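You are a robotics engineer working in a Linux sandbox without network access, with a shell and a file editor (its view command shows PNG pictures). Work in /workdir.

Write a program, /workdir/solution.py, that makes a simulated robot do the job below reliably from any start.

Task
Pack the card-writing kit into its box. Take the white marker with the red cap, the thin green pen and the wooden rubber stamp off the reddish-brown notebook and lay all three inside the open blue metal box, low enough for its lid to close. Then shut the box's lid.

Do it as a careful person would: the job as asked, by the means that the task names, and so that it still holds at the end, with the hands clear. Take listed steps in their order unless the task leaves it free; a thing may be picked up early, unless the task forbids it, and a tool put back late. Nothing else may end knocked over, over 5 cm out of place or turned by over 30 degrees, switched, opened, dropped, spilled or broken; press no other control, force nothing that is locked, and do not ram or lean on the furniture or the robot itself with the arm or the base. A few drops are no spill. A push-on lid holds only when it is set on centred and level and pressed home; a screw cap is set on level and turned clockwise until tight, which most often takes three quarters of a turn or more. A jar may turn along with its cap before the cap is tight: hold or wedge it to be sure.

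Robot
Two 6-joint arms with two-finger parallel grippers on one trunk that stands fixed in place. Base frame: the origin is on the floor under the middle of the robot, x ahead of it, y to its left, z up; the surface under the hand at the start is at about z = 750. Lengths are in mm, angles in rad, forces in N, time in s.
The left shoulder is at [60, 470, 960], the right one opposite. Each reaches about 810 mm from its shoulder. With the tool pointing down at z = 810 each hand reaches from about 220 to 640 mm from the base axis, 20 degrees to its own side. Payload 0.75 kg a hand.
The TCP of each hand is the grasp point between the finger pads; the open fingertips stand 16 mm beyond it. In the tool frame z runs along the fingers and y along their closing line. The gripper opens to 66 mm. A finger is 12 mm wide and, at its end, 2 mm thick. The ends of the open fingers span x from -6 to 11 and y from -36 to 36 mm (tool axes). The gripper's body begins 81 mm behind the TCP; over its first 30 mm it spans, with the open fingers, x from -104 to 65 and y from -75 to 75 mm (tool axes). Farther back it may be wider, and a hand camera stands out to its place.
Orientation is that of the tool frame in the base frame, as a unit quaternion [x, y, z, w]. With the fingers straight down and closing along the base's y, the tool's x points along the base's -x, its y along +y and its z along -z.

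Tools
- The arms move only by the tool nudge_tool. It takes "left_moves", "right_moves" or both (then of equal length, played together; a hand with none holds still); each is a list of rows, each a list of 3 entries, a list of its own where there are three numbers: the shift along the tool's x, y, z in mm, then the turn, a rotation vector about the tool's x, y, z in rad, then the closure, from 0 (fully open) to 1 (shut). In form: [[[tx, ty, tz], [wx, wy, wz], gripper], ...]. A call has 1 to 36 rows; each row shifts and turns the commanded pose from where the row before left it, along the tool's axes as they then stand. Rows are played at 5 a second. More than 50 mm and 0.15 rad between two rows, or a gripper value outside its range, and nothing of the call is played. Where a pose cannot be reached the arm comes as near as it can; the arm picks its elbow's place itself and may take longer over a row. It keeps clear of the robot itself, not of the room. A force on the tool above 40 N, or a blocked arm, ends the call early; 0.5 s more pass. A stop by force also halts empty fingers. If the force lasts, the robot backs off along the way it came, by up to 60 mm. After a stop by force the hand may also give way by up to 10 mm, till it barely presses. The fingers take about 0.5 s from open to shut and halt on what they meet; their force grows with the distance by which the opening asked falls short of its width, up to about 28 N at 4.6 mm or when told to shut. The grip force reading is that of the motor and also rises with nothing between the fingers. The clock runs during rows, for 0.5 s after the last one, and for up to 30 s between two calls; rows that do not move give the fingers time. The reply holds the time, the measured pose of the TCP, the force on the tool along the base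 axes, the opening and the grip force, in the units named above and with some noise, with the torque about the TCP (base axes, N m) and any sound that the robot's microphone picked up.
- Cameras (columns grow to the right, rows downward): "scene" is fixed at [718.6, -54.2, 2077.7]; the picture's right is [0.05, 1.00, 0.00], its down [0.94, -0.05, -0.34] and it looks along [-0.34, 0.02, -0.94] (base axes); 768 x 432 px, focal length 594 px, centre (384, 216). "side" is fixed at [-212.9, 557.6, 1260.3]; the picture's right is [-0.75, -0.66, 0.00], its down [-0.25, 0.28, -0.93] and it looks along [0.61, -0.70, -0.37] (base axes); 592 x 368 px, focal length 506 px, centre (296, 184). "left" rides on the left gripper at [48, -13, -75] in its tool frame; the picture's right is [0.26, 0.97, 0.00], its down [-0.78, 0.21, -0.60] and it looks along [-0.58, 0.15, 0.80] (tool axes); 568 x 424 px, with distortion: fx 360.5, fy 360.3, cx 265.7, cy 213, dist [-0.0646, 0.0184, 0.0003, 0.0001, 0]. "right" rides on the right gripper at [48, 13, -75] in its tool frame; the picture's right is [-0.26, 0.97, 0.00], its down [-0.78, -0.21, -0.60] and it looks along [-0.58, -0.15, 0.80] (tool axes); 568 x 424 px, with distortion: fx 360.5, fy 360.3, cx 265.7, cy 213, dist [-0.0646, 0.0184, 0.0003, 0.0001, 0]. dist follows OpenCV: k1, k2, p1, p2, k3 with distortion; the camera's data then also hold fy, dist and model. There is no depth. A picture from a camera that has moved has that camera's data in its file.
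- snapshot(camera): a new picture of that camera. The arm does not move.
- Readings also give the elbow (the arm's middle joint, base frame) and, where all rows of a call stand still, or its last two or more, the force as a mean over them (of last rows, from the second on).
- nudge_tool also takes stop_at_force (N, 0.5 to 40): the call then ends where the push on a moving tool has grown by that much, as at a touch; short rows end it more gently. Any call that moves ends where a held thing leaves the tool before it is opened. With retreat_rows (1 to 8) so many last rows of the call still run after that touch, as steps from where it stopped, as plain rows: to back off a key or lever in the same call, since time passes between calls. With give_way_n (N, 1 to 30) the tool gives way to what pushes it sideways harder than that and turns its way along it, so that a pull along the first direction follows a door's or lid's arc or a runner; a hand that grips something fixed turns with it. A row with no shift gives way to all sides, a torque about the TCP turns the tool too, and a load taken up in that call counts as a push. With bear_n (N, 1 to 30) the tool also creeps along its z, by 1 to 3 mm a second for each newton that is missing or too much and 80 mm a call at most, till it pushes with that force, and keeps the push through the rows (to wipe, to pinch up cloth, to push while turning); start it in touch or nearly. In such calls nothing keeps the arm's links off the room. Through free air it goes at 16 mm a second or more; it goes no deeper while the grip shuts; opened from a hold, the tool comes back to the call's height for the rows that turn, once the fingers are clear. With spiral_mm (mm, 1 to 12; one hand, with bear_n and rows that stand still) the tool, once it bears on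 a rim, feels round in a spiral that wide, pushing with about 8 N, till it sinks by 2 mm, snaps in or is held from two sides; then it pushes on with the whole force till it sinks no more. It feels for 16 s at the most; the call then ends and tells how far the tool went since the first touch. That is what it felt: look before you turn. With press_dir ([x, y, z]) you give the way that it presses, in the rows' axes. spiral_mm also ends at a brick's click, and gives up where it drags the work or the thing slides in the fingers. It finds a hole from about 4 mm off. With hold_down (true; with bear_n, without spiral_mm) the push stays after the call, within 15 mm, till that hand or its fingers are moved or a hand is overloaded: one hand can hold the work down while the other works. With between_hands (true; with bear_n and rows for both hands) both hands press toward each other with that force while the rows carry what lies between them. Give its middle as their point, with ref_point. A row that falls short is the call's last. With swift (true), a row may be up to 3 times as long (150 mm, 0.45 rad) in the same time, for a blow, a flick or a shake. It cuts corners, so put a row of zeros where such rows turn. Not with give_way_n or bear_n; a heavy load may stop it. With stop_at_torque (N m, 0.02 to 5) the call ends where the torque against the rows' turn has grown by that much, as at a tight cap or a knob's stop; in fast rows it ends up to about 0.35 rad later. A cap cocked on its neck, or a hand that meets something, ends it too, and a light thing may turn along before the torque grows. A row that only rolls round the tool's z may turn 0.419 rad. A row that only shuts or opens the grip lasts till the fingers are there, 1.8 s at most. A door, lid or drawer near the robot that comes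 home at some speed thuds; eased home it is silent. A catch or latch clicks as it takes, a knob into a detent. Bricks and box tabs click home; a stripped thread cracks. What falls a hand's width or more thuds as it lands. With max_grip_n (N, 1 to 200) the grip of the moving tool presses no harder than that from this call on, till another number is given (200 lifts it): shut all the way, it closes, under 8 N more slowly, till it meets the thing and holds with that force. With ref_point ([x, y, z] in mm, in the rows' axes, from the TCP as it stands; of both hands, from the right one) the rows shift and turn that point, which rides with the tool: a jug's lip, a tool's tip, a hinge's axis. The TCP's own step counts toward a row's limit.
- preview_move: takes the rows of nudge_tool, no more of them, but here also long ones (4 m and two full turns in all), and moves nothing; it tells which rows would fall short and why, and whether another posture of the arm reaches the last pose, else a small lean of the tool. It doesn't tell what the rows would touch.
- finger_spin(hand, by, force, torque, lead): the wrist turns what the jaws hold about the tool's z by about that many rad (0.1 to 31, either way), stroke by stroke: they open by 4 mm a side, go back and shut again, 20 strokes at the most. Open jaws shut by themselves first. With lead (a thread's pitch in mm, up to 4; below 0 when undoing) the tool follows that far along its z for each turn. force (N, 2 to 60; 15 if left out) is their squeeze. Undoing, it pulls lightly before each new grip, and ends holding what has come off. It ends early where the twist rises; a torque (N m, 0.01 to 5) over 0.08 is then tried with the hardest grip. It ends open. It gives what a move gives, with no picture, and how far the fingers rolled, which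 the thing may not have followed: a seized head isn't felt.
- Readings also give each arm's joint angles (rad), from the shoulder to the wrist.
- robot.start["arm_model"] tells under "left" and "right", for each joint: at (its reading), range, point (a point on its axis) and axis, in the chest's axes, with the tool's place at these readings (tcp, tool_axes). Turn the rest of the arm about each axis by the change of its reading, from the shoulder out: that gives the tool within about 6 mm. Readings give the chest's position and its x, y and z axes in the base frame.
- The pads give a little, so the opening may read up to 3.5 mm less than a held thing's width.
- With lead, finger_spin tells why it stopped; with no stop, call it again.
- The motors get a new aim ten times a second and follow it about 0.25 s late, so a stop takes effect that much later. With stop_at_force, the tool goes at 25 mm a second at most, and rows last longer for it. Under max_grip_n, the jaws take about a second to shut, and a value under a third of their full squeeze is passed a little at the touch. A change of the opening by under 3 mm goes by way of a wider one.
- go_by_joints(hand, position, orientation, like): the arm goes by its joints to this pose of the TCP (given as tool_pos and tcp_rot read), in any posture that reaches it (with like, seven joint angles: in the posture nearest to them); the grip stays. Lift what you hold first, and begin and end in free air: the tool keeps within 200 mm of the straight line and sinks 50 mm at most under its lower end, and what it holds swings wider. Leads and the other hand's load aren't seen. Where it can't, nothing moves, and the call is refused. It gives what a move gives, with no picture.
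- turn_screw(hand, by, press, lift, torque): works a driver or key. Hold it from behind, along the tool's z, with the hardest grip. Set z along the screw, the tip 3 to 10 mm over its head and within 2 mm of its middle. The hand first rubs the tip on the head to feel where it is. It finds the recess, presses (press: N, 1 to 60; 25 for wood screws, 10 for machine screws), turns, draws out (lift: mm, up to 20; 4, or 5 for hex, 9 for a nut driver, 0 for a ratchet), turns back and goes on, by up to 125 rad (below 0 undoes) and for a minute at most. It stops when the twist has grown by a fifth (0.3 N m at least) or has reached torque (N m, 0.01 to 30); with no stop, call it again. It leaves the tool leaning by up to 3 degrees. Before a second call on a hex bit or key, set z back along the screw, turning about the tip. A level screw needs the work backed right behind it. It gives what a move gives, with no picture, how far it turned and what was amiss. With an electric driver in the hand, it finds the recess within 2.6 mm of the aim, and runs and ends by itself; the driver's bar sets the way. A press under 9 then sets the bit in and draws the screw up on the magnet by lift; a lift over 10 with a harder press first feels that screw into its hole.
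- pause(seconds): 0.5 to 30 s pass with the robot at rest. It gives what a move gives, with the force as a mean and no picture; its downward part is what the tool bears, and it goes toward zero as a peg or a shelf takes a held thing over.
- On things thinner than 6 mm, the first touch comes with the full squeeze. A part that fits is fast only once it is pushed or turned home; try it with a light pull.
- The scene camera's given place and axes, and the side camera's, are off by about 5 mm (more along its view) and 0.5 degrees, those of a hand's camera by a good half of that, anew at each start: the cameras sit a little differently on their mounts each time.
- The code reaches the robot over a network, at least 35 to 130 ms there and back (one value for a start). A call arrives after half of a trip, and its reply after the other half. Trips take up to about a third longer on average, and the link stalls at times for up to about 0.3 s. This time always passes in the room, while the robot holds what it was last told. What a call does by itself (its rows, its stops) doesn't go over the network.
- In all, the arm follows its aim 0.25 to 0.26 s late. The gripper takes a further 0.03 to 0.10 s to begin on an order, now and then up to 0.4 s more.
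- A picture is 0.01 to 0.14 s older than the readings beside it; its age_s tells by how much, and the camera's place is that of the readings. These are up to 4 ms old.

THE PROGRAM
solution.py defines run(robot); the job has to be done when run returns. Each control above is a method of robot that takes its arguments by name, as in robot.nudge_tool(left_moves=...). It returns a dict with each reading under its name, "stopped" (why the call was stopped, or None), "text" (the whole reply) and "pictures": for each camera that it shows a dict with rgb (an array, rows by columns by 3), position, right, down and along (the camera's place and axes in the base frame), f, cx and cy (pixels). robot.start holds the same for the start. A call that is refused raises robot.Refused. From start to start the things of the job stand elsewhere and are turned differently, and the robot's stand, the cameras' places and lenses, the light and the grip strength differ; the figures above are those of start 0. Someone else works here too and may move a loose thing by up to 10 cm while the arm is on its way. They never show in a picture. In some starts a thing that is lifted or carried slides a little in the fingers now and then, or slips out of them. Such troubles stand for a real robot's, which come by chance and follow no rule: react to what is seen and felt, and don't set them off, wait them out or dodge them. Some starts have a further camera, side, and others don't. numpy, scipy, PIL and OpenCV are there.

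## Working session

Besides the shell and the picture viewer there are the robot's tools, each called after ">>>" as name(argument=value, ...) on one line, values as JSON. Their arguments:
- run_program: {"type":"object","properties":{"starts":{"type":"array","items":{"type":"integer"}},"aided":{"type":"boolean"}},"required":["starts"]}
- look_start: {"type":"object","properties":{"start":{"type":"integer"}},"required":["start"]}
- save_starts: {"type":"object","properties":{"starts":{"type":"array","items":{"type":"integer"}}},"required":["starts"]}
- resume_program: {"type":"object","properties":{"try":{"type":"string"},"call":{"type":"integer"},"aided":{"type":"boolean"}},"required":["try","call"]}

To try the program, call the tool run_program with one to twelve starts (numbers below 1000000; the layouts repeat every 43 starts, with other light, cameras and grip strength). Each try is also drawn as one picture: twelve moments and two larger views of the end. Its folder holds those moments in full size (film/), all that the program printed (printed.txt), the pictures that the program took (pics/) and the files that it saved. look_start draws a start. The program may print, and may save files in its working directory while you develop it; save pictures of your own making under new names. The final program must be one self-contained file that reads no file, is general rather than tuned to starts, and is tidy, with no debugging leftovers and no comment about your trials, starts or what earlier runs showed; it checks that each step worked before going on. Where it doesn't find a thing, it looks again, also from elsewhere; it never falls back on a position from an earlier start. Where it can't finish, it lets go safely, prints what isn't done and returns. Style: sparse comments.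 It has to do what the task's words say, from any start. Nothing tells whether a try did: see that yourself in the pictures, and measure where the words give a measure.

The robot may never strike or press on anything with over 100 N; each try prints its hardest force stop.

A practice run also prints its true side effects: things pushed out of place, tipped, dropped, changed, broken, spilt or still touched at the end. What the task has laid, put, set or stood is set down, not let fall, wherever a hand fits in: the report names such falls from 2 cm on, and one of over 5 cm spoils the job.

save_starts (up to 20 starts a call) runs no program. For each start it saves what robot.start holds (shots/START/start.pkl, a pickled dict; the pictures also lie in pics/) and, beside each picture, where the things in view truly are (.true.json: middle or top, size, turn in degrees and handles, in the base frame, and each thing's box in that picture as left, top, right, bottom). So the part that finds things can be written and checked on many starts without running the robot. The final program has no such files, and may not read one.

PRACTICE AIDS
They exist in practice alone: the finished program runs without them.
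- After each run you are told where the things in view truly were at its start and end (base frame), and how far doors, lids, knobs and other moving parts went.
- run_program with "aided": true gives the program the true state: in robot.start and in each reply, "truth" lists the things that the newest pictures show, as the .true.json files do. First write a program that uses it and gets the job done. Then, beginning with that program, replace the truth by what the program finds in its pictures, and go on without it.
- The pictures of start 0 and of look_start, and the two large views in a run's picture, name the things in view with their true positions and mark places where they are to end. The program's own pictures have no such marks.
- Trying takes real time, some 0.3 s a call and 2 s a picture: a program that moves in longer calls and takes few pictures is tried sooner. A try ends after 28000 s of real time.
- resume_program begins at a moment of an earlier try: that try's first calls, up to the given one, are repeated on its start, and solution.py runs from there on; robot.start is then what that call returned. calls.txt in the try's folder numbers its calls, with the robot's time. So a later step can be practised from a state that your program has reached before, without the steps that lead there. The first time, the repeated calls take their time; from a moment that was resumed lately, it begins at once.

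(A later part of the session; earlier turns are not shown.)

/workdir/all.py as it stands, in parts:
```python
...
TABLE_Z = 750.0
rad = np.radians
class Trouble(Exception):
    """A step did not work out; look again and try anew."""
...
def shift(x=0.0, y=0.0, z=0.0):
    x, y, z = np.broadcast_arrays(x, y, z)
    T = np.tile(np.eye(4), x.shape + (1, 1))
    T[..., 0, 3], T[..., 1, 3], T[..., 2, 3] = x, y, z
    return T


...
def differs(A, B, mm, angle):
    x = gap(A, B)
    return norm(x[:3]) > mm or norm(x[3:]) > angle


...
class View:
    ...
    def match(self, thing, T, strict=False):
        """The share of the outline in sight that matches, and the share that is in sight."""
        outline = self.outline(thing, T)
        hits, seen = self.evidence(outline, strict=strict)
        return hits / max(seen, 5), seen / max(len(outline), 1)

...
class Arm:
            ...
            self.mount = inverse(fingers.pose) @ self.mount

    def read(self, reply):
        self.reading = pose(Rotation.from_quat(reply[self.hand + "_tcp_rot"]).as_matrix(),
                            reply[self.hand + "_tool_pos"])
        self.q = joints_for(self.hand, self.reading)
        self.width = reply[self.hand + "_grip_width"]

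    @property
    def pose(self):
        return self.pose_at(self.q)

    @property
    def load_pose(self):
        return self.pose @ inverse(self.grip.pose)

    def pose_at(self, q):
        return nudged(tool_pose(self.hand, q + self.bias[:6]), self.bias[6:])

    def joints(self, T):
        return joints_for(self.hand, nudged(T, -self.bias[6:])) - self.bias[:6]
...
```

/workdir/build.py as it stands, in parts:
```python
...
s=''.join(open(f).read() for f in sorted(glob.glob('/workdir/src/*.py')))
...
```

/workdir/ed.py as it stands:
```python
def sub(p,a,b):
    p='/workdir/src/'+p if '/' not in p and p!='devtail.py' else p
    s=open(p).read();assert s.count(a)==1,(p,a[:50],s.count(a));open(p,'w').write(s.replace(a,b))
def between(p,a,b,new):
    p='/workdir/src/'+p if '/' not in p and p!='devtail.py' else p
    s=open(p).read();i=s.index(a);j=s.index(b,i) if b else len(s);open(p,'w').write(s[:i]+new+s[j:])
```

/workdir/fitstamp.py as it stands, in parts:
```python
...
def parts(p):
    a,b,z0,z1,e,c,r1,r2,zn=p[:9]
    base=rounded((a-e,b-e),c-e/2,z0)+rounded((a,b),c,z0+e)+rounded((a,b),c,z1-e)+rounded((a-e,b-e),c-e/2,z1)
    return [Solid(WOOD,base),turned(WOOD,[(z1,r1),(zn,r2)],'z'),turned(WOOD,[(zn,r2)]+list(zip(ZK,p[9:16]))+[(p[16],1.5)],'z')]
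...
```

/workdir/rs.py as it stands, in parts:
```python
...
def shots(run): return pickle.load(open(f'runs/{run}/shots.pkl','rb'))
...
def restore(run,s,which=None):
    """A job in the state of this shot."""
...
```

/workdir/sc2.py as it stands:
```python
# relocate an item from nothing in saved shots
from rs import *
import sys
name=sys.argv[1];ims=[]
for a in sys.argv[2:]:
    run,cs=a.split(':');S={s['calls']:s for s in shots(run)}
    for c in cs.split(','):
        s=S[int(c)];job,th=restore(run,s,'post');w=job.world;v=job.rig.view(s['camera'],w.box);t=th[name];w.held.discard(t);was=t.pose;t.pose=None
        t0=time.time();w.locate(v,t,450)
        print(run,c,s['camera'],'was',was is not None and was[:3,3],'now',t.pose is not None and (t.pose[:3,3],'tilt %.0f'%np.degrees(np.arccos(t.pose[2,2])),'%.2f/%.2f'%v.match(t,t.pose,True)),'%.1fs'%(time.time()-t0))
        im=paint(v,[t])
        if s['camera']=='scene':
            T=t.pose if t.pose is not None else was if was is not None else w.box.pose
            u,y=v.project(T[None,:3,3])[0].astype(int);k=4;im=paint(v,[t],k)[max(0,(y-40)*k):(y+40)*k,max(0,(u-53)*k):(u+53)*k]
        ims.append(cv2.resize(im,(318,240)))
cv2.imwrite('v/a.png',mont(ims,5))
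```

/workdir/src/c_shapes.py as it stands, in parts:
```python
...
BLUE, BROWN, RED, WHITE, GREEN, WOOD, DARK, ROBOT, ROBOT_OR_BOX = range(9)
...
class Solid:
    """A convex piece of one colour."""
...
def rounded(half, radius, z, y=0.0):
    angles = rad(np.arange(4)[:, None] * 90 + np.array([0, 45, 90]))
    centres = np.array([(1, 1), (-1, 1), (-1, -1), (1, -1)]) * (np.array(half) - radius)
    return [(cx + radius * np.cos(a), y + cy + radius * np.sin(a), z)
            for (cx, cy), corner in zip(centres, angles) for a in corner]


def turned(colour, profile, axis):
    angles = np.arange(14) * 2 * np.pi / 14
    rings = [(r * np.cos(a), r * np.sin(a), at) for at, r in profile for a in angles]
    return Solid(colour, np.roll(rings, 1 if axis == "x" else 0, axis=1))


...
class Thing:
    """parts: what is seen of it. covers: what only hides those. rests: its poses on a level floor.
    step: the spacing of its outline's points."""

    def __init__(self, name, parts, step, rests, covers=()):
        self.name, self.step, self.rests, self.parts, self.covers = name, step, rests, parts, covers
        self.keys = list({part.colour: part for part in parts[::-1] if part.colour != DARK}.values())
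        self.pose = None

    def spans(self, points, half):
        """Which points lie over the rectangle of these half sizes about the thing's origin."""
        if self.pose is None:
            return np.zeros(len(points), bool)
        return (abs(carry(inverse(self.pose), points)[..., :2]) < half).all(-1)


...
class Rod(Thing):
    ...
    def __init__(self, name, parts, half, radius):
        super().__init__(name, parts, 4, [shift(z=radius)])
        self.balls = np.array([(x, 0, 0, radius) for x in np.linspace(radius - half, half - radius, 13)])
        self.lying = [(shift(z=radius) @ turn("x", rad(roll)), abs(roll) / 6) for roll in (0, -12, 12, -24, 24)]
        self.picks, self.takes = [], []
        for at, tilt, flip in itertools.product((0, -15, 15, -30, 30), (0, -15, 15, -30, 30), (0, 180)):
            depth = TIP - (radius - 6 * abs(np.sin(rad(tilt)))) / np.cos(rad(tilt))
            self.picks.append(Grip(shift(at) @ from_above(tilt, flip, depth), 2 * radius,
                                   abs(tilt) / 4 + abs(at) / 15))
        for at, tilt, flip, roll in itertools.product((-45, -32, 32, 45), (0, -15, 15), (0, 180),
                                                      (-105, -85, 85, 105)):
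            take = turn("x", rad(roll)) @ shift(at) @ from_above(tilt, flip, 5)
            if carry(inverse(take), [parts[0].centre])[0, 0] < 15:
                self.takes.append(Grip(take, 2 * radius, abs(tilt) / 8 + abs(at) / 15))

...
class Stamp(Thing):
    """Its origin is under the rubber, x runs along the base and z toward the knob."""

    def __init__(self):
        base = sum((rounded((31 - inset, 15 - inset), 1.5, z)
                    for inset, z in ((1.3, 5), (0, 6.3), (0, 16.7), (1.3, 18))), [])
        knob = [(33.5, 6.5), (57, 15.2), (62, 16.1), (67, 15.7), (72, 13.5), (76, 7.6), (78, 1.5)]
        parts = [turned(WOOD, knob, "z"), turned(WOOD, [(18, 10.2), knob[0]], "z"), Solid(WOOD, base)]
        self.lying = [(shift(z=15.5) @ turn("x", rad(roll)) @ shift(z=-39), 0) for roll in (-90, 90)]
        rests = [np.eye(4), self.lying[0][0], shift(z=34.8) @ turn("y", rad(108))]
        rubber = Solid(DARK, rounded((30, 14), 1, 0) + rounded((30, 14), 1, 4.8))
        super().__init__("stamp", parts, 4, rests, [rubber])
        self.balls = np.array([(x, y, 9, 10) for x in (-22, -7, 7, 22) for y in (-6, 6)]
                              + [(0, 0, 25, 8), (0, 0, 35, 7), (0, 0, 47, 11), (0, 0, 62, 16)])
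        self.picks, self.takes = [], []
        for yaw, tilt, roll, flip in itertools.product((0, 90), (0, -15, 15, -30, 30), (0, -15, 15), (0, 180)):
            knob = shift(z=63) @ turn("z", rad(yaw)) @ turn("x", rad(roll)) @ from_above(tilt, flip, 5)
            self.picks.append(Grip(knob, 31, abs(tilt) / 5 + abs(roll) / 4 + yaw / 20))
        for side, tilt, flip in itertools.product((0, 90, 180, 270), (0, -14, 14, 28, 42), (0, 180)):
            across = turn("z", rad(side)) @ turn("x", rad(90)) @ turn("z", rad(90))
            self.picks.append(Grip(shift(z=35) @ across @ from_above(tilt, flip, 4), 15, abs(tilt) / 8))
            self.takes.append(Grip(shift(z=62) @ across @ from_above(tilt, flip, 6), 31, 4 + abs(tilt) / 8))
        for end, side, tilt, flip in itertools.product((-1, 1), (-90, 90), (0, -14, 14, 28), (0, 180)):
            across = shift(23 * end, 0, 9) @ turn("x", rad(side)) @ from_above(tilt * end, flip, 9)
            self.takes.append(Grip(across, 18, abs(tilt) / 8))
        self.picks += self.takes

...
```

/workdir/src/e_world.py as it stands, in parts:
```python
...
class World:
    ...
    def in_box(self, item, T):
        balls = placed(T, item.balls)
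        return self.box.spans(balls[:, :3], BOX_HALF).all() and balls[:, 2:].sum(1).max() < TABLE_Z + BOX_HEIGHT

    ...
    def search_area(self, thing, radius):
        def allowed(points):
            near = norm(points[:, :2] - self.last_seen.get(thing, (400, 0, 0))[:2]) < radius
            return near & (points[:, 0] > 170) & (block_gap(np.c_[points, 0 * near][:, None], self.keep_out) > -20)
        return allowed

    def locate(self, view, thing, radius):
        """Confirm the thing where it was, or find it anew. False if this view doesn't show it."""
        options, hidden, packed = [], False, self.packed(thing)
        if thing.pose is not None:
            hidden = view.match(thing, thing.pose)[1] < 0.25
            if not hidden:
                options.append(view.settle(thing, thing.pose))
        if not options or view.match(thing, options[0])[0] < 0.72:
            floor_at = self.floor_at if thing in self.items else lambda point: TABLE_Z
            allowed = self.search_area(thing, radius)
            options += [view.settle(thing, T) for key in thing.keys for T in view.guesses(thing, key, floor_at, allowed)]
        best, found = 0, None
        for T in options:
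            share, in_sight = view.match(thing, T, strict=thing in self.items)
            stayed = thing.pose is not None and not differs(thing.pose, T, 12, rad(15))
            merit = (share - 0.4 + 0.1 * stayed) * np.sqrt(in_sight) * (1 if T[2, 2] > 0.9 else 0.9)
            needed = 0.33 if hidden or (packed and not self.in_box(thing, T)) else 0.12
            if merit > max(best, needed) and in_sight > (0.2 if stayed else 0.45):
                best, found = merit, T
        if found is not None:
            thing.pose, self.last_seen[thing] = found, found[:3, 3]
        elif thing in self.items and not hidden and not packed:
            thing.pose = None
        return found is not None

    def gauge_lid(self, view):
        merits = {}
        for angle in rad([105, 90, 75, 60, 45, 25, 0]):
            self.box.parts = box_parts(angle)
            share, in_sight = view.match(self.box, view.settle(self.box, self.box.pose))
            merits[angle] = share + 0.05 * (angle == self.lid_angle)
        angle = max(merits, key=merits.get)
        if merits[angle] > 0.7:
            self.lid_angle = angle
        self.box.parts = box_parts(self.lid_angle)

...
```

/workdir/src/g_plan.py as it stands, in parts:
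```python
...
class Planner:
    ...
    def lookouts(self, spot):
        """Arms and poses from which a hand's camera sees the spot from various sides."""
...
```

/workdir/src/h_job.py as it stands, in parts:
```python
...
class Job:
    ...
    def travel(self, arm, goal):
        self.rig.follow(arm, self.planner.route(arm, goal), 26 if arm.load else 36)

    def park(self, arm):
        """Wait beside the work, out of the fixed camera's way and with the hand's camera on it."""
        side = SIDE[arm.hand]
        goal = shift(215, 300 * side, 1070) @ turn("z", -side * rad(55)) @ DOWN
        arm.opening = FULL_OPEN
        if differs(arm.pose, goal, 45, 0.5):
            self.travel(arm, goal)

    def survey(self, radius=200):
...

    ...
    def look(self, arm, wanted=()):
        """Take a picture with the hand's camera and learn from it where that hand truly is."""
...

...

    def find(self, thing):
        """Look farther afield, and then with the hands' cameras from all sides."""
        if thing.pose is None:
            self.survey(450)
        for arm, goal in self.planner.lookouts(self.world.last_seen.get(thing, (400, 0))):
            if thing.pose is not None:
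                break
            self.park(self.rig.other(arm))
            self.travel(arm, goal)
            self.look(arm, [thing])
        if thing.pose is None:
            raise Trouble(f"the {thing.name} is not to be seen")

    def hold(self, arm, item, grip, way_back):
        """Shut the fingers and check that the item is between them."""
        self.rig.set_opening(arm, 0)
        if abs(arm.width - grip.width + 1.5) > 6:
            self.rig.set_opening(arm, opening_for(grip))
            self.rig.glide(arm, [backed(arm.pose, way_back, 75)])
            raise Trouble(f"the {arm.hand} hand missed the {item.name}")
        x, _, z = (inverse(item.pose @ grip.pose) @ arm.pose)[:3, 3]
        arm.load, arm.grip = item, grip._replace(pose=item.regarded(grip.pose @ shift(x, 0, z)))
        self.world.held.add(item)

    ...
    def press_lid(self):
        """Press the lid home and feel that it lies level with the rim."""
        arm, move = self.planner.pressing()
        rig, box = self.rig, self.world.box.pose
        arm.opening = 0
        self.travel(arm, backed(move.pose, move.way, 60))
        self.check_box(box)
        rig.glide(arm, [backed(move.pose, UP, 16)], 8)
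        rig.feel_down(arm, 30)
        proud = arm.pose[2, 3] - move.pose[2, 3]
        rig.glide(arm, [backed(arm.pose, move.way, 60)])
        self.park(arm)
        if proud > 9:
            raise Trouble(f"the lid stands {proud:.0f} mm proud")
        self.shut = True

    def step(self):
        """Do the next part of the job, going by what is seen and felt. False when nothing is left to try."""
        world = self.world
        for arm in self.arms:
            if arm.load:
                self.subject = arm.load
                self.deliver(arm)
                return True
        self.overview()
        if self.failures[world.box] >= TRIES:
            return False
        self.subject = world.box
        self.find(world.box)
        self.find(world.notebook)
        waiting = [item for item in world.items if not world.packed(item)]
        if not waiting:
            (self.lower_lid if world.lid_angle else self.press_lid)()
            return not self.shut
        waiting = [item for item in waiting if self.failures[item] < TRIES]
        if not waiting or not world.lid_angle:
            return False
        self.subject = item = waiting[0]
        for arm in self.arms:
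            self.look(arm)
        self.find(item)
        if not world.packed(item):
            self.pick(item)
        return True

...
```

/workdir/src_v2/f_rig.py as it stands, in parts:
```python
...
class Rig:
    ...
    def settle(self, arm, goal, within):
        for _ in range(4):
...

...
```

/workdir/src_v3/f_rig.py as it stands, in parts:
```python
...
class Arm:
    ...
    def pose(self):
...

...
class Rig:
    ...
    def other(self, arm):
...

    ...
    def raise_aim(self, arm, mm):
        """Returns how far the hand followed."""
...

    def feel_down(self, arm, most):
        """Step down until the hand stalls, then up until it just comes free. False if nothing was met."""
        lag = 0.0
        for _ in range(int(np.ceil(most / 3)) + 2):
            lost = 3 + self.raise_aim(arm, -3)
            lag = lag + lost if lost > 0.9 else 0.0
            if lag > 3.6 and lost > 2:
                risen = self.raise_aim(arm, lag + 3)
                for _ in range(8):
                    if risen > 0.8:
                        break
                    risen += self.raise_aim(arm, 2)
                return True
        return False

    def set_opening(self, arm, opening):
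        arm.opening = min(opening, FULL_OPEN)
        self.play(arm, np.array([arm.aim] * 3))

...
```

View /workdir/v/a.png

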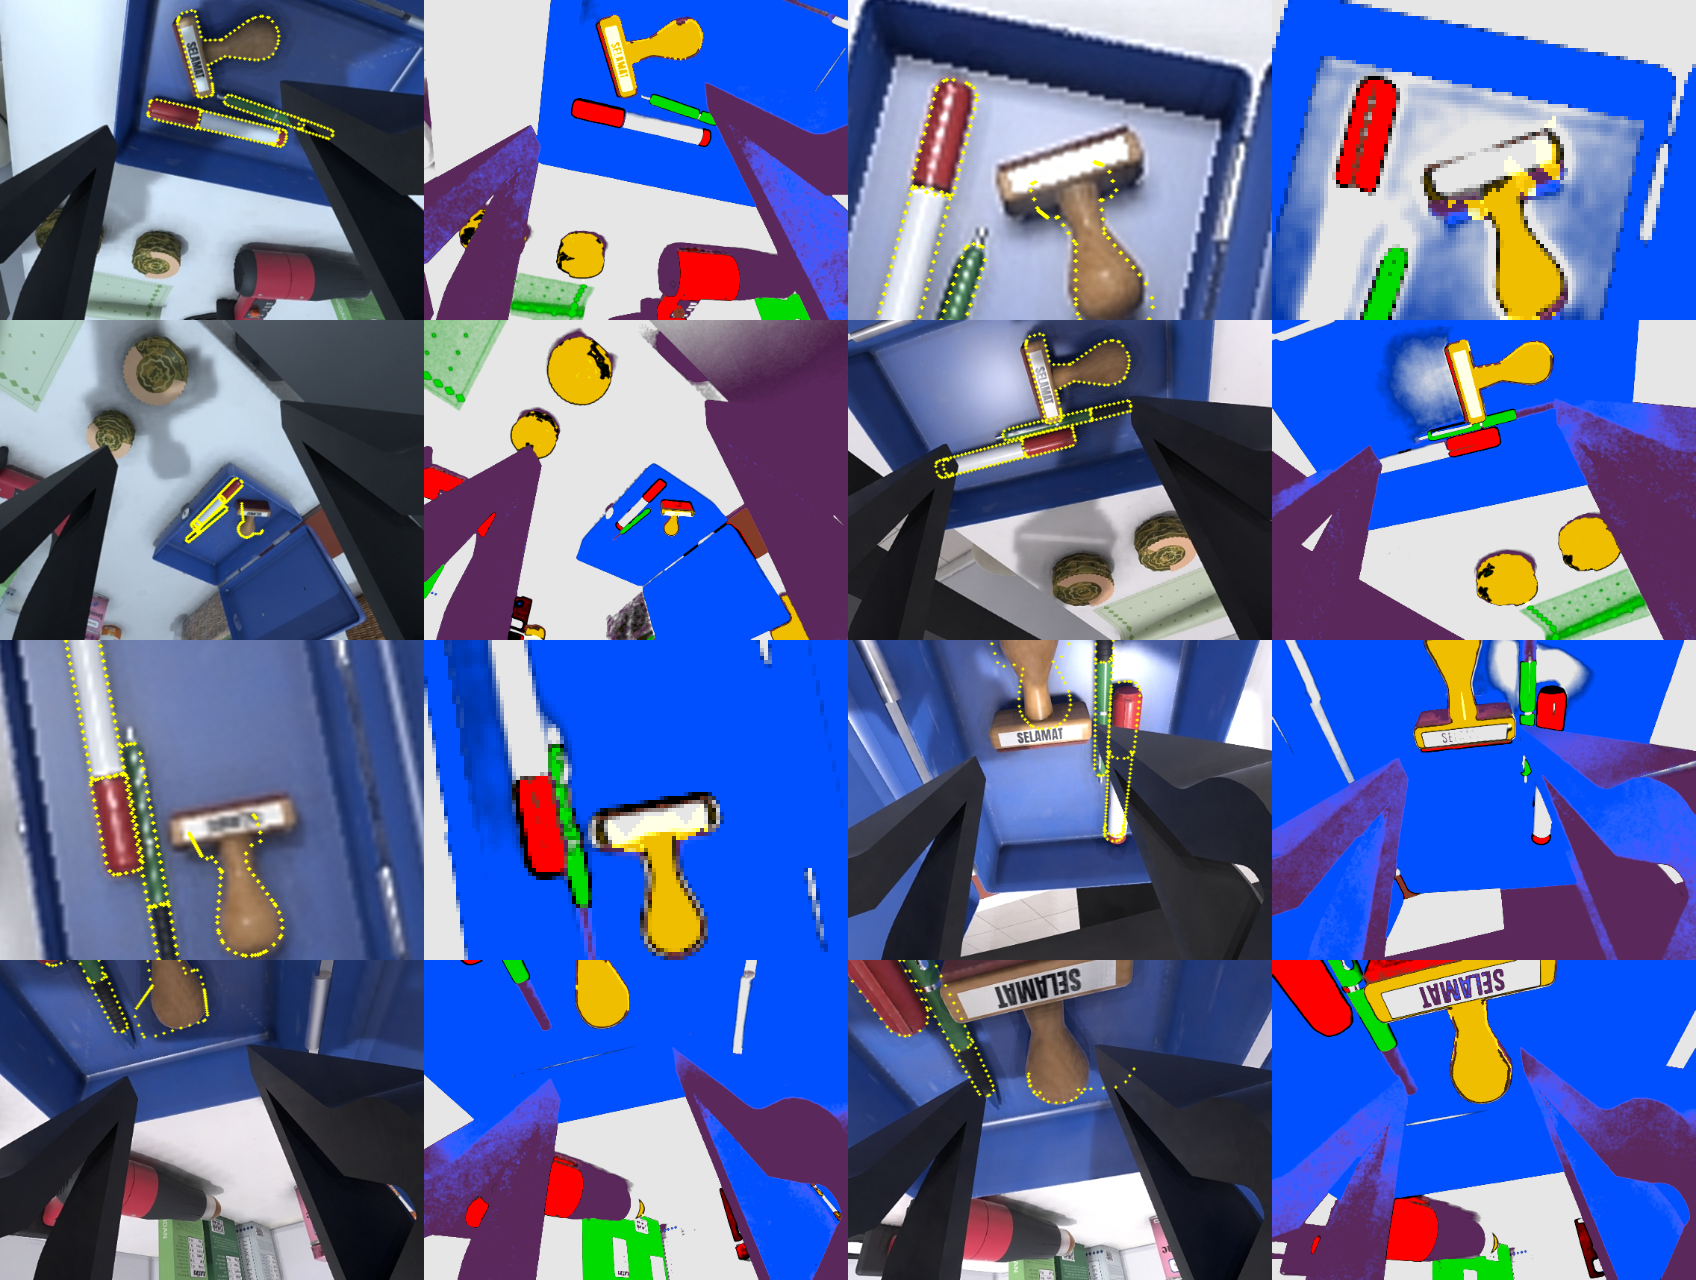

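```bash
cd /workdir && grep -n -B12 "met something" runs/014_start92/log.txt | sed 's/  */ /g' | cut -c1-220; for d in runs/013* runs/014*; do awk '/PLAN press/{f=1;print $0} f&&/ step/{printf "%s:%s ", $4,$7 $8} END{print ""}' $d/log.txt | sed 's/  */ /g; s/\]F//g; s/\]//g' | cut -c1-250; done
```

```text
107-198.5 c90 step 2.0 [359.4 182.8 782.4] F [-0.6, 1.0, -8.7]
108-199.5 c91 step 2.0 [359. 183.2 782.9] F [2.5, -1.2, -10.5]
109-200.4 c92 step 2.0 [358.7 183. 784.5] F [-1.2, -0.7, -10.3]
110-202.2 c93 opening l 0 10.6 32.7
111-202.2 c93 HOLD left off [ 2.6 0.9 -5. -0.7 -0.8 -0.4]
112-204.6 c94 follow l (358 183 859) tilt14 yaw90 miss [-1.1 1.1 -2.4 0.2 0. -0.3] w 10.6 F [-1.4, 1.5, -10.1]
113-204.6 c94 PASS left 14 (371 25 992) tilt44 yaw15
114-213.8 c95 follow l (373 27 992) tilt44 yaw15 miss [ 1.7 2.1 0.1 0.1 -0.1 0. ] w 10.6 F [2.2, -3.1, 7.2]
115-216.7 c96 follow r (342 -58 1041) tilt45 yaw35 miss [ 0.2 0.4 4.5 0.2 -0.4 -0.2] w 65.7 F [-17.3, -13.7, -5.2]
116-216.7 c97 look right True (341 -58 1041) tilt45 yaw35 innov [-0.6 -0.1 0.4 -0.1 0.1 0.1] dq [-0.9 -0.2 0.2 3.3 1.1 1.8] c [ 5.6 4.5 0.1 -0.1 0.1 0.4] b 0.99/0.54 n 0.54/0.40 m 1.00/0.46 s 0.97/0.43
117-216.7 c97 load pen moved in taker axes [-3.3 1.8 0.9] [ 0.3 1.4 -0. ] 0.98/0.92
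118-220.2 c98 follow r (342 -27 1017) tilt45 yaw37 miss [-1.5 -1. 9.1 0.5 -0.7 0.8] w 38.6 F [9.7, 7.2, 3.3]
119:222.6 c99 TROUBLE the right hand has met something
446.8 c226 PLAN press left (269 -75 844) tilt0 yaw-66
-3.0:852.7 -3.0:850.8 -3.0:847.8 -3.0:847.7 -3.0:847.7 8.9:847.8 2.0:848.3 2.0:849.9 
283.4 c148 PLAN press left (443 35 844) tilt0 yaw14
-3.0:850. -3.0:848.1 -3.0:848.1 7.1:850.6 
353.6 c174 PLAN press right (471 -187 844) tilt0 yaw-72
-3.0:-188.7857.4 -3.0:-188.5854.6 -3.0:-188.7851.3 -3.0:-188.7848.6 -3.0:-188.8848.5 -3.0:-188.8848.5 8.9:-188.8848.6 2.0:-189.1848.8 2.0:-189.8848.7 2.0:-190.5849.1 2.0:-190.8849.3 
316.9 c168 PLAN press left (339 -14 844) tilt0 yaw-63
-3.0:856.1 -3.0:853.7 -3.0:850.2 -3.0:849. -3.0:849. 7.7:849.1 2.0:849. 2.0:849. 2.0:849.2 2.0:849.4 2.0:850.1 
335.1 c177 PLAN press left (383 19 844) tilt0 yaw-92
-3.0:856.4 -3.0:853.5 -3.0:850.5 -3.0:849. -3.0:849. 7.5:849.1 2.0:848.9 2.0:848.9 2.0:850.3 
337.2 c179 PLAN press right (505 -91 844) tilt0 yaw9
-3.0:857.6 -3.0:854.9 -3.0:851.6 -3.0:850.1 -3.0:847.8 -3.0:847.8 -3.0:847.8 9.0:849.8 
359.7 c179 PLAN press right (381 -39 844) tilt0 yaw-7
-3.0:855.1 -3.0:852.1 -3.0:849.4 -3.0:849.3 -3.0:849.3 8.9:849.4 2.0:849.6 2.0:849.7 2.0:849.7 2.0:850.1 
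367.6 c176 PLAN press right (370 -167 844) tilt0 yaw179
-3.0:-168.4856.8 -3.0:-168.1853.7 -3.0:-167.8850.8 -3.0:-167.7847.6 -3.0:-167.7847.6 -3.0:-167.7847.5 8.9:-167.7847.6 2.0:-168.2847.5 2.0:-169.1847.6 2.0:-169.9848.3 
329.9 c164 PLAN press left (388 0 844) tilt0 yaw-149
-3.0:857. -3.0:854.2 -3.0:849.5 -3.0:849.3 -3.0:849.3 8.8:849.5 2.0:849.5 2.0:849.5 2.0:849.8 2.0:852.3 
304.5 c159 PLAN press left (249 -26 844) tilt0 yaw-71
-3.0:856.7 -3.0:852.7 -3.0:850.7 -3.0:849.8 -3.0:849.8 9.1:849.8 2.0:849.9 2.0:849.7 2.0:849.8 2.0:850.5 2.0:852.1 
404.6 c206 PLAN press right (511 -141 844) tilt0 yaw-117
-3.0:-139.6856.3 -3.0:-139.4853.6 -3.0:-139.7850.5 -3.0:-139.8847.1 -3.0:-139.5846.6 -3.0:-139.5846.5 8.4:-139.6846.7 2.0:-140.6846.8 2.0:-140.8846.8 2.0:-141.1847.5 
507.5 c214 PLAN press left (296 -38 844) tilt0 yaw-40
-3.0:854.1 -3.0:851.8 -3.0:849.9 -3.0:848.2 -3.0:848.1 8.3:848.3 2.0:848.9 2.0:848.9 2.0:849.2 


348.7 c178 PLAN press right (421 -201 844) tilt0 yaw-53
-3.0:-202.4856.4 -3.0:-202.5853.2 -3.0:-202.5850.2 -3.0:-202.8849.2 -3.0:-202.8849.1 7.9:-202.8849.3 2.0:-203.849.4 2.0:-203.4849.4 2.0:-204.8849.5 2.0:-205.849.6 2.0:-205.5849.9 2.0:-206.1850. 2.0:-206.8850.4 
344.3 c170 PLAN press left (249 -49 844) tilt0 yaw-79
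-3.0:857.6 -3.0:854.2 -3.0:850.3 -3.0:850. -3.0:850. 8.7:850.1 2.0:850. 2.0:849.9 2.0:850. 2.0:850.2 2.0:850.5 2.0:850.8 2.0:852.7 373.0 c189 PLAN press left (249 -49 844) tilt0 yaw-79
-3.0:856.8 -3.0:853.8 -3.0:850.4 -3.0:849.9 -3.0:849.9 8.5:850. 2.0:850. 2.0:850.1 2.0:849.9 2.0:850.6 2.0:852.4 
328.1 c165 PLAN press left (407 30 844) tilt0 yaw70
-3.0:855.2 -3.0:852.1 -3.0:849. -3.0:847.9 -3.0:847.9 7.9:848. 2.0:848.1 2.0:848.4 2.0:848.9 
370.9 c173 PLAN press right (477 -107 844) tilt0 yaw-57
-3.0:-109.5855.7 -3.0:-109.4853.1 -3.0:-109.1849.8 -3.0:-109.3847.4 -3.0:-109.3846.8 -3.0:-109.2846.7 8.3:-109.3847. 2.0:-109.8846.8 2.0:-109.9846.8 2.0:-111.4847. 2.0:-111.6847.2 2.0:-112.4848.5 
```

```bash
cd /workdir && cat > e1.py <<'E'
from ed import *
between('c_shapes.py','''    """parts: what is seen of it.''','''        self.pose = None

    def spans''','''    """parts: what is seen of it; it is searched for by the first of them, its keys. rests: its poses on a
    level floor. step: the spacing of its outline's points."""

    covers = ()  # pieces that only hide the parts
    plausible = 0.72  # a pose that matches this well is not questioned

    def __init__(self, name, parts, step, rests, keys=1):
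        self.name, self.step, self.rests, self.parts, self.keys = name, step, rests, parts, parts[:keys]
''')
sub('c_shapes.py','''        super().__init__(name, parts, 4, [shift(z=radius)])''','''        super().__init__(name, parts, 4, [shift(z=radius)], len(parts) - 1)''')
sub('c_shapes.py','''    """Its origin is under the rubber, x runs along the base and z toward the knob."""
''','''    """Its origin is under the rubber, x runs along the base and z toward the knob."""

    covers = [Solid(DARK, rounded((30, 14), 1, 0) + rounded((30, 14), 1, 4.8))]
    plausible = 0.4  # the label can hide all of the base
''')
sub('c_shapes.py','''parts = [turned(WOOD, knob, "z"), turned(WOOD, [(18, 10.2), knob[0]], "z"), Solid(WOOD, base)]''','''parts = [turned(WOOD, knob, "z"), Solid(WOOD, base), turned(WOOD, [(18, 10.2), knob[0]], "z")]''')
sub('c_shapes.py','''        rubber = Solid(DARK, rounded((30, 14), 1, 0) + rounded((30, 14), 1, 4.8))
        super().__init__("stamp", parts, 4, rests, [rubber])
''','''        super().__init__("stamp", parts, 4, rests, 2)
''')
between('e_world.py','''    def locate(self''','''    def gauge_lid''','''    def locate(self, view, thing, radius):
        """Confirm the thing where it was, or find it anew. False if this view doesn't show it."""
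        hidden, packed, share, options = False, self.packed(thing), 0, []
        if thing.pose is not None:
            hidden = view.match(thing, thing.pose)[1] < 0.25
            if not hidden:
                options.append(view.settle(thing, thing.pose))
                share = view.match(thing, options[0])[0]
        best, found = 0, options[0] if share > thing.plausible else None
        if found is None:
            floor_at = self.floor_at if thing in self.items else lambda point: TABLE_Z
            for key in thing.keys:
                guesses = view.guesses(thing, key, floor_at, self.search_area(thing, radius))
                options += [view.settle(thing, T) for T in guesses]
            for T in options:
                share, in_sight = view.match(thing, T, strict=thing in self.items)
                stayed = thing.pose is not None and not differs(thing.pose, T, 12, rad(15))
                merit = (share - 0.4 + 0.1 * stayed) * np.sqrt(in_sight)
                needed = 0.33 if hidden or (packed and not self.in_box(thing, T)) else 0.12
                if merit > max(best, needed) and in_sight > (0.2 if stayed else 0.45):
                    best, found = merit, T
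        if found is not None:
            thing.pose, self.last_seen[thing] = found, found[:3, 3]
        elif thing in self.items and not hidden and not packed:
            thing.pose = None
        return found is not None

''')
between('h_job.py','''    def find(self, thing):''','''    def hold(''','''    def find(self, thing, closely=False):
        """Look farther afield, and then with the hands' cameras from all sides until the thing is plain."""
        if thing.pose is None:
            self.survey(450)
        if thing.pose is not None and not closely:
            return
        best, found = 0, thing.pose
        for arm, goal in self.planner.lookouts(self.world.last_seen.get(thing, (400, 0))):
            self.park(self.rig.other(arm))
            self.travel(arm, goal)
            thing.pose = None
            view, _ = self.look(arm, [thing])
            clarity = 0 if thing.pose is None else np.prod(view.match(thing, thing.pose, strict=True))
            if clarity > best:
                best, found = clarity, thing.pose
            thing.pose = found
            if best > (0.8 if isinstance(thing, Stamp) else 0.4):
                break
        if thing.pose is None:
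            raise Trouble(f"the {thing.name} is not to be seen")

''')
sub('h_job.py','''        self.find(item)
''','''        toppled = item.pose is not None and item.pose[2, 2] < 0.9
        self.find(item, closely=isinstance(item, Stamp) and (toppled or self.failures[item] > 0))
''')
between('f_rig.py','''    def feel_down''','''    def set_opening''','''    def feel_down(self, arm, most):
        """Step down until the hand stalls, then up until it just comes free.
        Returns the height at which it stalled, or None if nothing was met."""
        lag = 0.0
        for _ in range(int(np.ceil(most / 3)) + 2):
            lost = 3 + self.raise_aim(arm, -3)
            lag = lag + lost if lost > 0.9 else 0.0
            if lag > 3.6 and lost > 2:
                height, risen = arm.pose[2, 3], self.raise_aim(arm, lag + 3)
                for _ in range(8):
                    if risen > 0.8:
                        break
                    risen += self.raise_aim(arm, 2)
                return height
        return None

''')
sub('h_job.py','''        rig.feel_down(arm, 30)
        proud = arm.pose[2, 3] - move.pose[2, 3]
''','''        height = rig.feel_down(arm, 30)
''')
sub('h_job.py','''        if proud > 9:
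            raise Trouble(f"the lid stands {proud:.0f} mm proud")
''','''        if height is None or height > move.pose[2, 3] + 10:
            raise Trouble("the lid does not lie on the rim")
''')
E
python3 e1.py; python3 sc2.py stamp 014_start92:184,186,188 014_start93:164,166,168,171,179,181 011_start9:170,171,175 011_start3:147,149,164,168,171,176 013_start3:167,169; sed -n '/def lookouts/,/def vantage/p' src/g_plan.py
```

```text
014_start92 184 right was [356.4 -42.4 767.5] now (array([357.5, -43.3, 767.5]), 'tilt 90', '0.99/0.98') 4.2s
014_start92 186 scene was [364.8 -39.2 786.8] now (array([364.5, -39.8, 786.8]), 'tilt 108', '0.81/0.92') 4.4s
014_start92 188 right was [364.8 -39.2 786.8] now (array([356. , -42.6, 767.5]), 'tilt 90', '0.74/0.93') 5.1s
014_start93 164 right was [444.2 -67.7 767.5] now (array([442.4, -69.8, 767.5]), 'tilt 90', '1.00/1.00') 4.4s
014_start93 166 scene was [441.1 -75.1 786.8] now (array([441.1, -75.6, 786.8]), 'tilt 108', '0.82/0.99') 3.9s
014_start93 168 right was [442.6 -75.8 786.8] now (array([440. , -69.3, 767.5]), 'tilt 90', '0.90/0.92') 4.1s
014_start93 171 right was [ 519.6 -101.4  786.8] now (array([ 518.3, -100.3,  786.8]), 'tilt 108', '0.64/0.88') 2.0s
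014_start93 179 right was [503.4 -92.8 786.8] now (array([458.7, -50.3, 786.8]), 'tilt 108', '0.90/0.89') 3.0s
014_start93 181 right was [454.7 -58.9 786.8] now (array([447.2, -66.8, 767.5]), 'tilt 90', '0.78/0.95') 3.3s
011_start9 170 scene was [280.  133.5 764. ] now (array([314.8, 107.7, 798.8]), 'tilt 108', '0.97/1.00') 1.5s
011_start9 171 left was [280.  133.5 764. ] now (array([318.2, 104.5, 798.8]), 'tilt 108', '0.94/1.00') 5.0s
011_start9 175 left was [316.4 111.  799.8] now (array([320.7, 108.4, 798.8]), 'tilt 108', '1.00/1.00') 1.6s
011_start3 147 scene was False now False 2.6s
011_start3 149 right was False now False 3.9s
011_start3 164 left was [ 335.5 -243.7  785.8] now False 3.3s
011_start3 168 right was [ 315.5 -296.4  750. ] now False 3.9s
011_start3 171 scene was [ 343.3 -273.1  750. ] now False 3.5s
011_start3 176 right was False now False 2.9s
013_start3 167 right was [ 441.3 -110.6  767.5] now (array([466.1, -81.5, 786.8]), 'tilt 108', '0.61/0.64') 1.9s
013_start3 169 scene was [ 441.  -110.   767.5] now (array([477.3, -79.6, 767.5]), 'tilt 90', '0.94/0.97') 4.7s
    def lookouts(self, spot):
        """Arms and poses from which a hand's camera sees the spot from various sides."""
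        for yaw in rad([0, 70, -70, 140, -140]):
            back, z = grid((80, 130, 190), (1000, 1050))
            poses = shift(spot[0], spot[1], z) @ turn("z", yaw) @ shift(-back) @ DOWN
            scores = {arm: self.comfort(arm, poses, FULL_OPEN) for arm in self.rig.arms.values()}
            arm = max(scores, key=lambda each: scores[each].max())
            if scores[arm].max() > 15:
                yield arm, poses[scores[arm].argmax()]

    def vantage(self, arm, T, balls, most):
```

View /workdir/v/a.png

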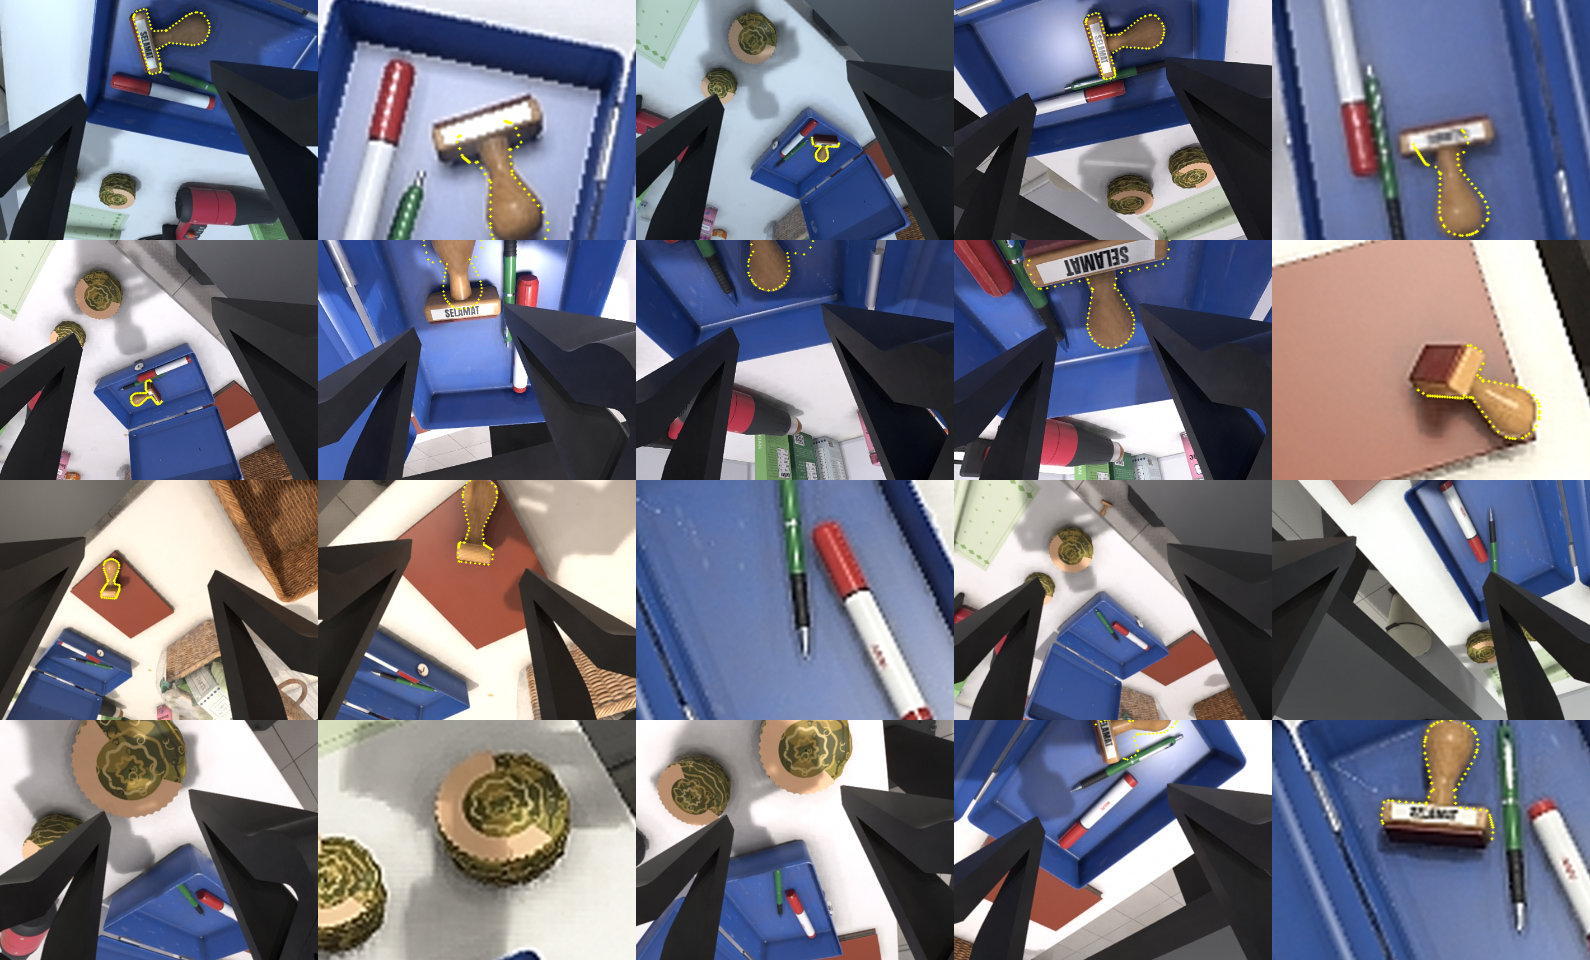

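```bash
cd /workdir && cat > e1.py <<'E'
from ed import *
sub('c_shapes.py','''    plausible = 0.72  # a pose that matches this well is not questioned
''','')
sub('c_shapes.py','''    plausible = 0.4  # the label can hide all of the base
''','')
sub('c_shapes.py','''    def spans(self''','''    @property
    def toppled(self):
        return self.pose is not None and self.pose[2, 2] < 0.9

    def spans(self''')
sub('e_world.py','''        best, found = 0, options[0] if share > thing.plausible else None
''','''        # A toppled stamp may show its label in place of its base, and then matches only in part.
        best, found = 0, options[0] if share > (0.4 if thing.toppled else 0.72) else None
''')
sub('h_job.py','''        toppled = item.pose is not None and item.pose[2, 2] < 0.9
        self.find(item, closely=isinstance(item, Stamp) and (toppled or self.failures[item] > 0))
''','''        self.find(item, closely=isinstance(item, Stamp) and (item.toppled or self.failures[item] > 0))
''')
E
python3 e1.py; cat > sc3.py <<'E'
# replay scene surveys with a given stamp pose from an earlier shot
from rs import *
import sys
for a in sys.argv[1:]:
    run,c0,cs=a.split(':');S={s['calls']:s for s in shots(run)}
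    for c in cs.split(','):
        job,th=restore(run,S[int(c0)],'post');w=job.world;job2,_=restore(run,S[int(c)]);v=job2.rig.view('scene',w.box);w.survey(v,200)
        t=th['stamp'];print(run,c,t.pose[:3,3],'%.2f/%.2f'%v.match(t,t.pose),w.packed(t))
E
python3 sc3.py 014_start92:184:186,189,192 014_start93:164:166,174,184; python3 build.py devtail.py && timeout 300 python3 mock.py 9 2>&1 | tail -5
```

```text
014_start92 186 [358.2 -43.5 767.5] 0.59/0.92 True
014_start92 189 [356.9 -44.9 767.5] 0.59/0.93 True
014_start92 192 [357.2 -42.5 767.5] 0.68/0.88 True
014_start93 166 [443.1 -72.6 767.5] 0.68/0.95 True
014_start93 174 [445.8 -67.1 767.5] 0.68/0.97 True
014_start93 184 [444.2 -70.9 767.5] 0.64/0.96 True
1604 lines
Trying again: the right hand has met something.
The kit is packed and the lid is shut.
9 100 calls 1006 rows 44 s
```

```bash
cd /workdir && for d in runs/011* runs/013* runs/014*; do grep -h -A14 -E "TROUBLE the (marker|pen) (is not|slipped)" $d/log.txt | grep -E "TROUBLE the (marker|pen)|survey" | sed 's/  */ /g; s/survey lid 105 b ([^|]*| //; s/| s (.*//' | cut -c1-170 | sed "s|^|$(basename $d) |"; done
```

```text
011_start0  27.6 c10 TROUBLE the marker is not where it was
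011_start0  38.9 c13 n (383 65 750) tilt0 yaw-91 0.67/0.52 | m (391 96 773) tilt0 yaw-97 0.90/0.79 | p (361 95 769) tilt0 yaw-91 0.95/0.76 
011_start0  53.6 c17 n (381 66 750) tilt0 yaw-91 0.79/0.28 | m (389 98 773) tilt0 yaw-94 0.86/0.35 | p (362 94 769) tilt0 yaw-90 0.40/0.05 
011_start0 203.1 c97 TROUBLE the pen slipped out
011_start0 211.6 c100 n (384 65 750) tilt0 yaw-90 0.64/0.50 | m (416 -145 761) tilt0 yaw-2 0.72/1.00 | p (352 105 769) tilt0 yaw-97 0.96/0.85 
011_start0 225.7 c104 n (383 65 750) tilt0 yaw-90 0.77/0.40 | m (416 -145 761) tilt0 yaw-2 0.72/1.00 | p (353 104 769) tilt0 yaw-97 0.96/0.45 
011_start3  24.6 c11 TROUBLE the marker is not where it was
011_start3  33.4 c14 n (398 191 750) tilt0 yaw179 0.74/1.00 | m (438 189 773) tilt0 yaw-95 0.94/1.00 | p (407 187 769) tilt0 yaw-89 0.96/1.00 
011_start3  44.2 c18 n (399 187 750) tilt0 yaw-180 0.78/0.66 | m (440 191 773) tilt0 yaw-96 0.01/0.20 | p (409 188 769) tilt0 yaw-90 0.58/0.05 
011_start9 126.5 c71 TROUBLE the pen is not where it was
011_start9 131.5 c73 n (366 94 750) tilt0 yaw-0 0.88/1.00 | m (411 -138 761) tilt0 yaw9 0.98/1.00 | p (347 87 769) tilt0 yaw-90 0.95/1.00 
011_start9 144.2 c77 n (367 94 750) tilt0 yaw-1 0.84/0.86 | m (411 -138 761) tilt0 yaw9 0.99/0.88 | p (347 87 769) tilt0 yaw-90 0.97/0.92 
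013_start12  44.7 c25 TROUBLE the marker slipped out
013_start12  53.3 c28 n (357 127 750) tilt0 yaw-180 0.89/0.71 | m (423 130 773) tilt0 yaw-91 0.75/0.48 | p (368 130 769) tilt0 yaw-90 0.93/1.00 
013_start12  64.5 c32 n (357 127 750) tilt0 yaw-180 0.93/0.69 | m (422 131 773) tilt0 yaw-93 0.84/0.40 | p (367 129 769) tilt0 yaw-89 0.93/1.00 
013_start12 171.4 c91 TROUBLE the pen is not where it was
013_start12 178.2 c93 n (357 127 750) tilt0 yaw-180 0.89/0.72 | m (319 -123 761) tilt0 yaw114 0.94/1.00 | p (396 137 769) tilt0 yaw-93 0.95/0.87 
013_start12 191.0 c97 n (357 127 750) tilt0 yaw-180 0.91/0.70 | m (319 -123 761) tilt0 yaw114 0.94/1.00 | p (396 136 769) tilt0 yaw-90 0.93/0.85 
013_start12 219.2 c115 TROUBLE the pen slipped out
013_start12 224.0 c117 n (357 127 750) tilt0 yaw-180 0.91/0.72 | m (319 -123 761) tilt0 yaw114 0.93/1.00 | p (381 179 769) tilt0 yaw-104 0.94/1.00 
013_start12 235.1 c121 n (357 127 750) tilt0 yaw-180 0.91/0.71 | m (319 -123 761) tilt0 yaw114 0.93/1.00 | p (383 180 769) tilt0 yaw-107 0.92/0.66 
013_start3 103.5 c61 TROUBLE the pen is not where it was
013_start3 111.2 c63 n (398 191 750) tilt0 yaw179 0.77/1.00 | m (413 -8 761) tilt0 yaw88 0.93/1.00 | p (478 194 769) tilt0 yaw-89 0.96/1.00 
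013_start3 124.1 c67 n (400 192 750) tilt0 yaw179 0.60/0.34 | m (414 -8 761) tilt0 yaw88 0.92/1.00 | p (479 195 769) tilt0 yaw-89 0.00/0.00 
014_start90 165.4 c87 TROUBLE the pen slipped out
014_start90 168.6 c89 n (407 139 750) tilt0 yaw0 0.92/1.00 | m (476 -50 761) tilt0 yaw-87 0.93/1.00 | p (410 141 769) tilt0 yaw-91 0.84/1.00 
014_start90 181.4 c93 n (406 138 750) tilt0 yaw1 0.89/0.74 | m (477 -50 761) tilt0 yaw-87 0.93/1.00 | p (411 141 769) tilt0 yaw-91 0.70/0.24 
014_start91  27.2 c10 TROUBLE the marker is not where it was
014_start91  36.7 c13 n (346 147 750) tilt0 yaw180 0.97/1.00 | m (387 145 773) tilt0 yaw-93 0.98/1.00 | p (359 147 769) tilt0 yaw-90 0.95/0.99 
014_start91  47.4 c17 n (346 146 750) tilt0 yaw-180 0.92/0.65 | m (389 143 773) tilt0 yaw-92 0.56/0.12 | p (359 146 769) tilt0 yaw-90 0.83/0.08 
014_start92  27.8 c10 TROUBLE the marker is not where it was
014_start92  39.2 c13 n (349 150 750) tilt0 yaw-180 0.92/0.61 | m (389 139 773) tilt0 yaw-96 0.94/0.70 | p (359 149 769) tilt0 yaw-89 0.94/0.81 
014_start92  53.2 c17 n (348 150 750) tilt0 yaw-179 0.94/0.38 | m (390 138 773) tilt0 yaw-96 0.88/0.36 | p (359 148 769) tilt0 yaw-89 0.80/0.25 
014_start96  24.7 c10 TROUBLE the marker is not where it was
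014_start96  36.2 c13 n (359 141 750) tilt0 yaw-180 0.97/1.00 | m (400 153 773) tilt0 yaw-93 0.92/1.00 | p (368 143 769) tilt0 yaw-88 0.91/1.00 
014_start96  43.4 c17 n (359 141 750) tilt0 yaw-180 0.99/0.77 | m (402 152 773) tilt0 yaw-93 0.40/0.15 | p (368 141 769) tilt0 yaw-88 0.85/0.66 
```

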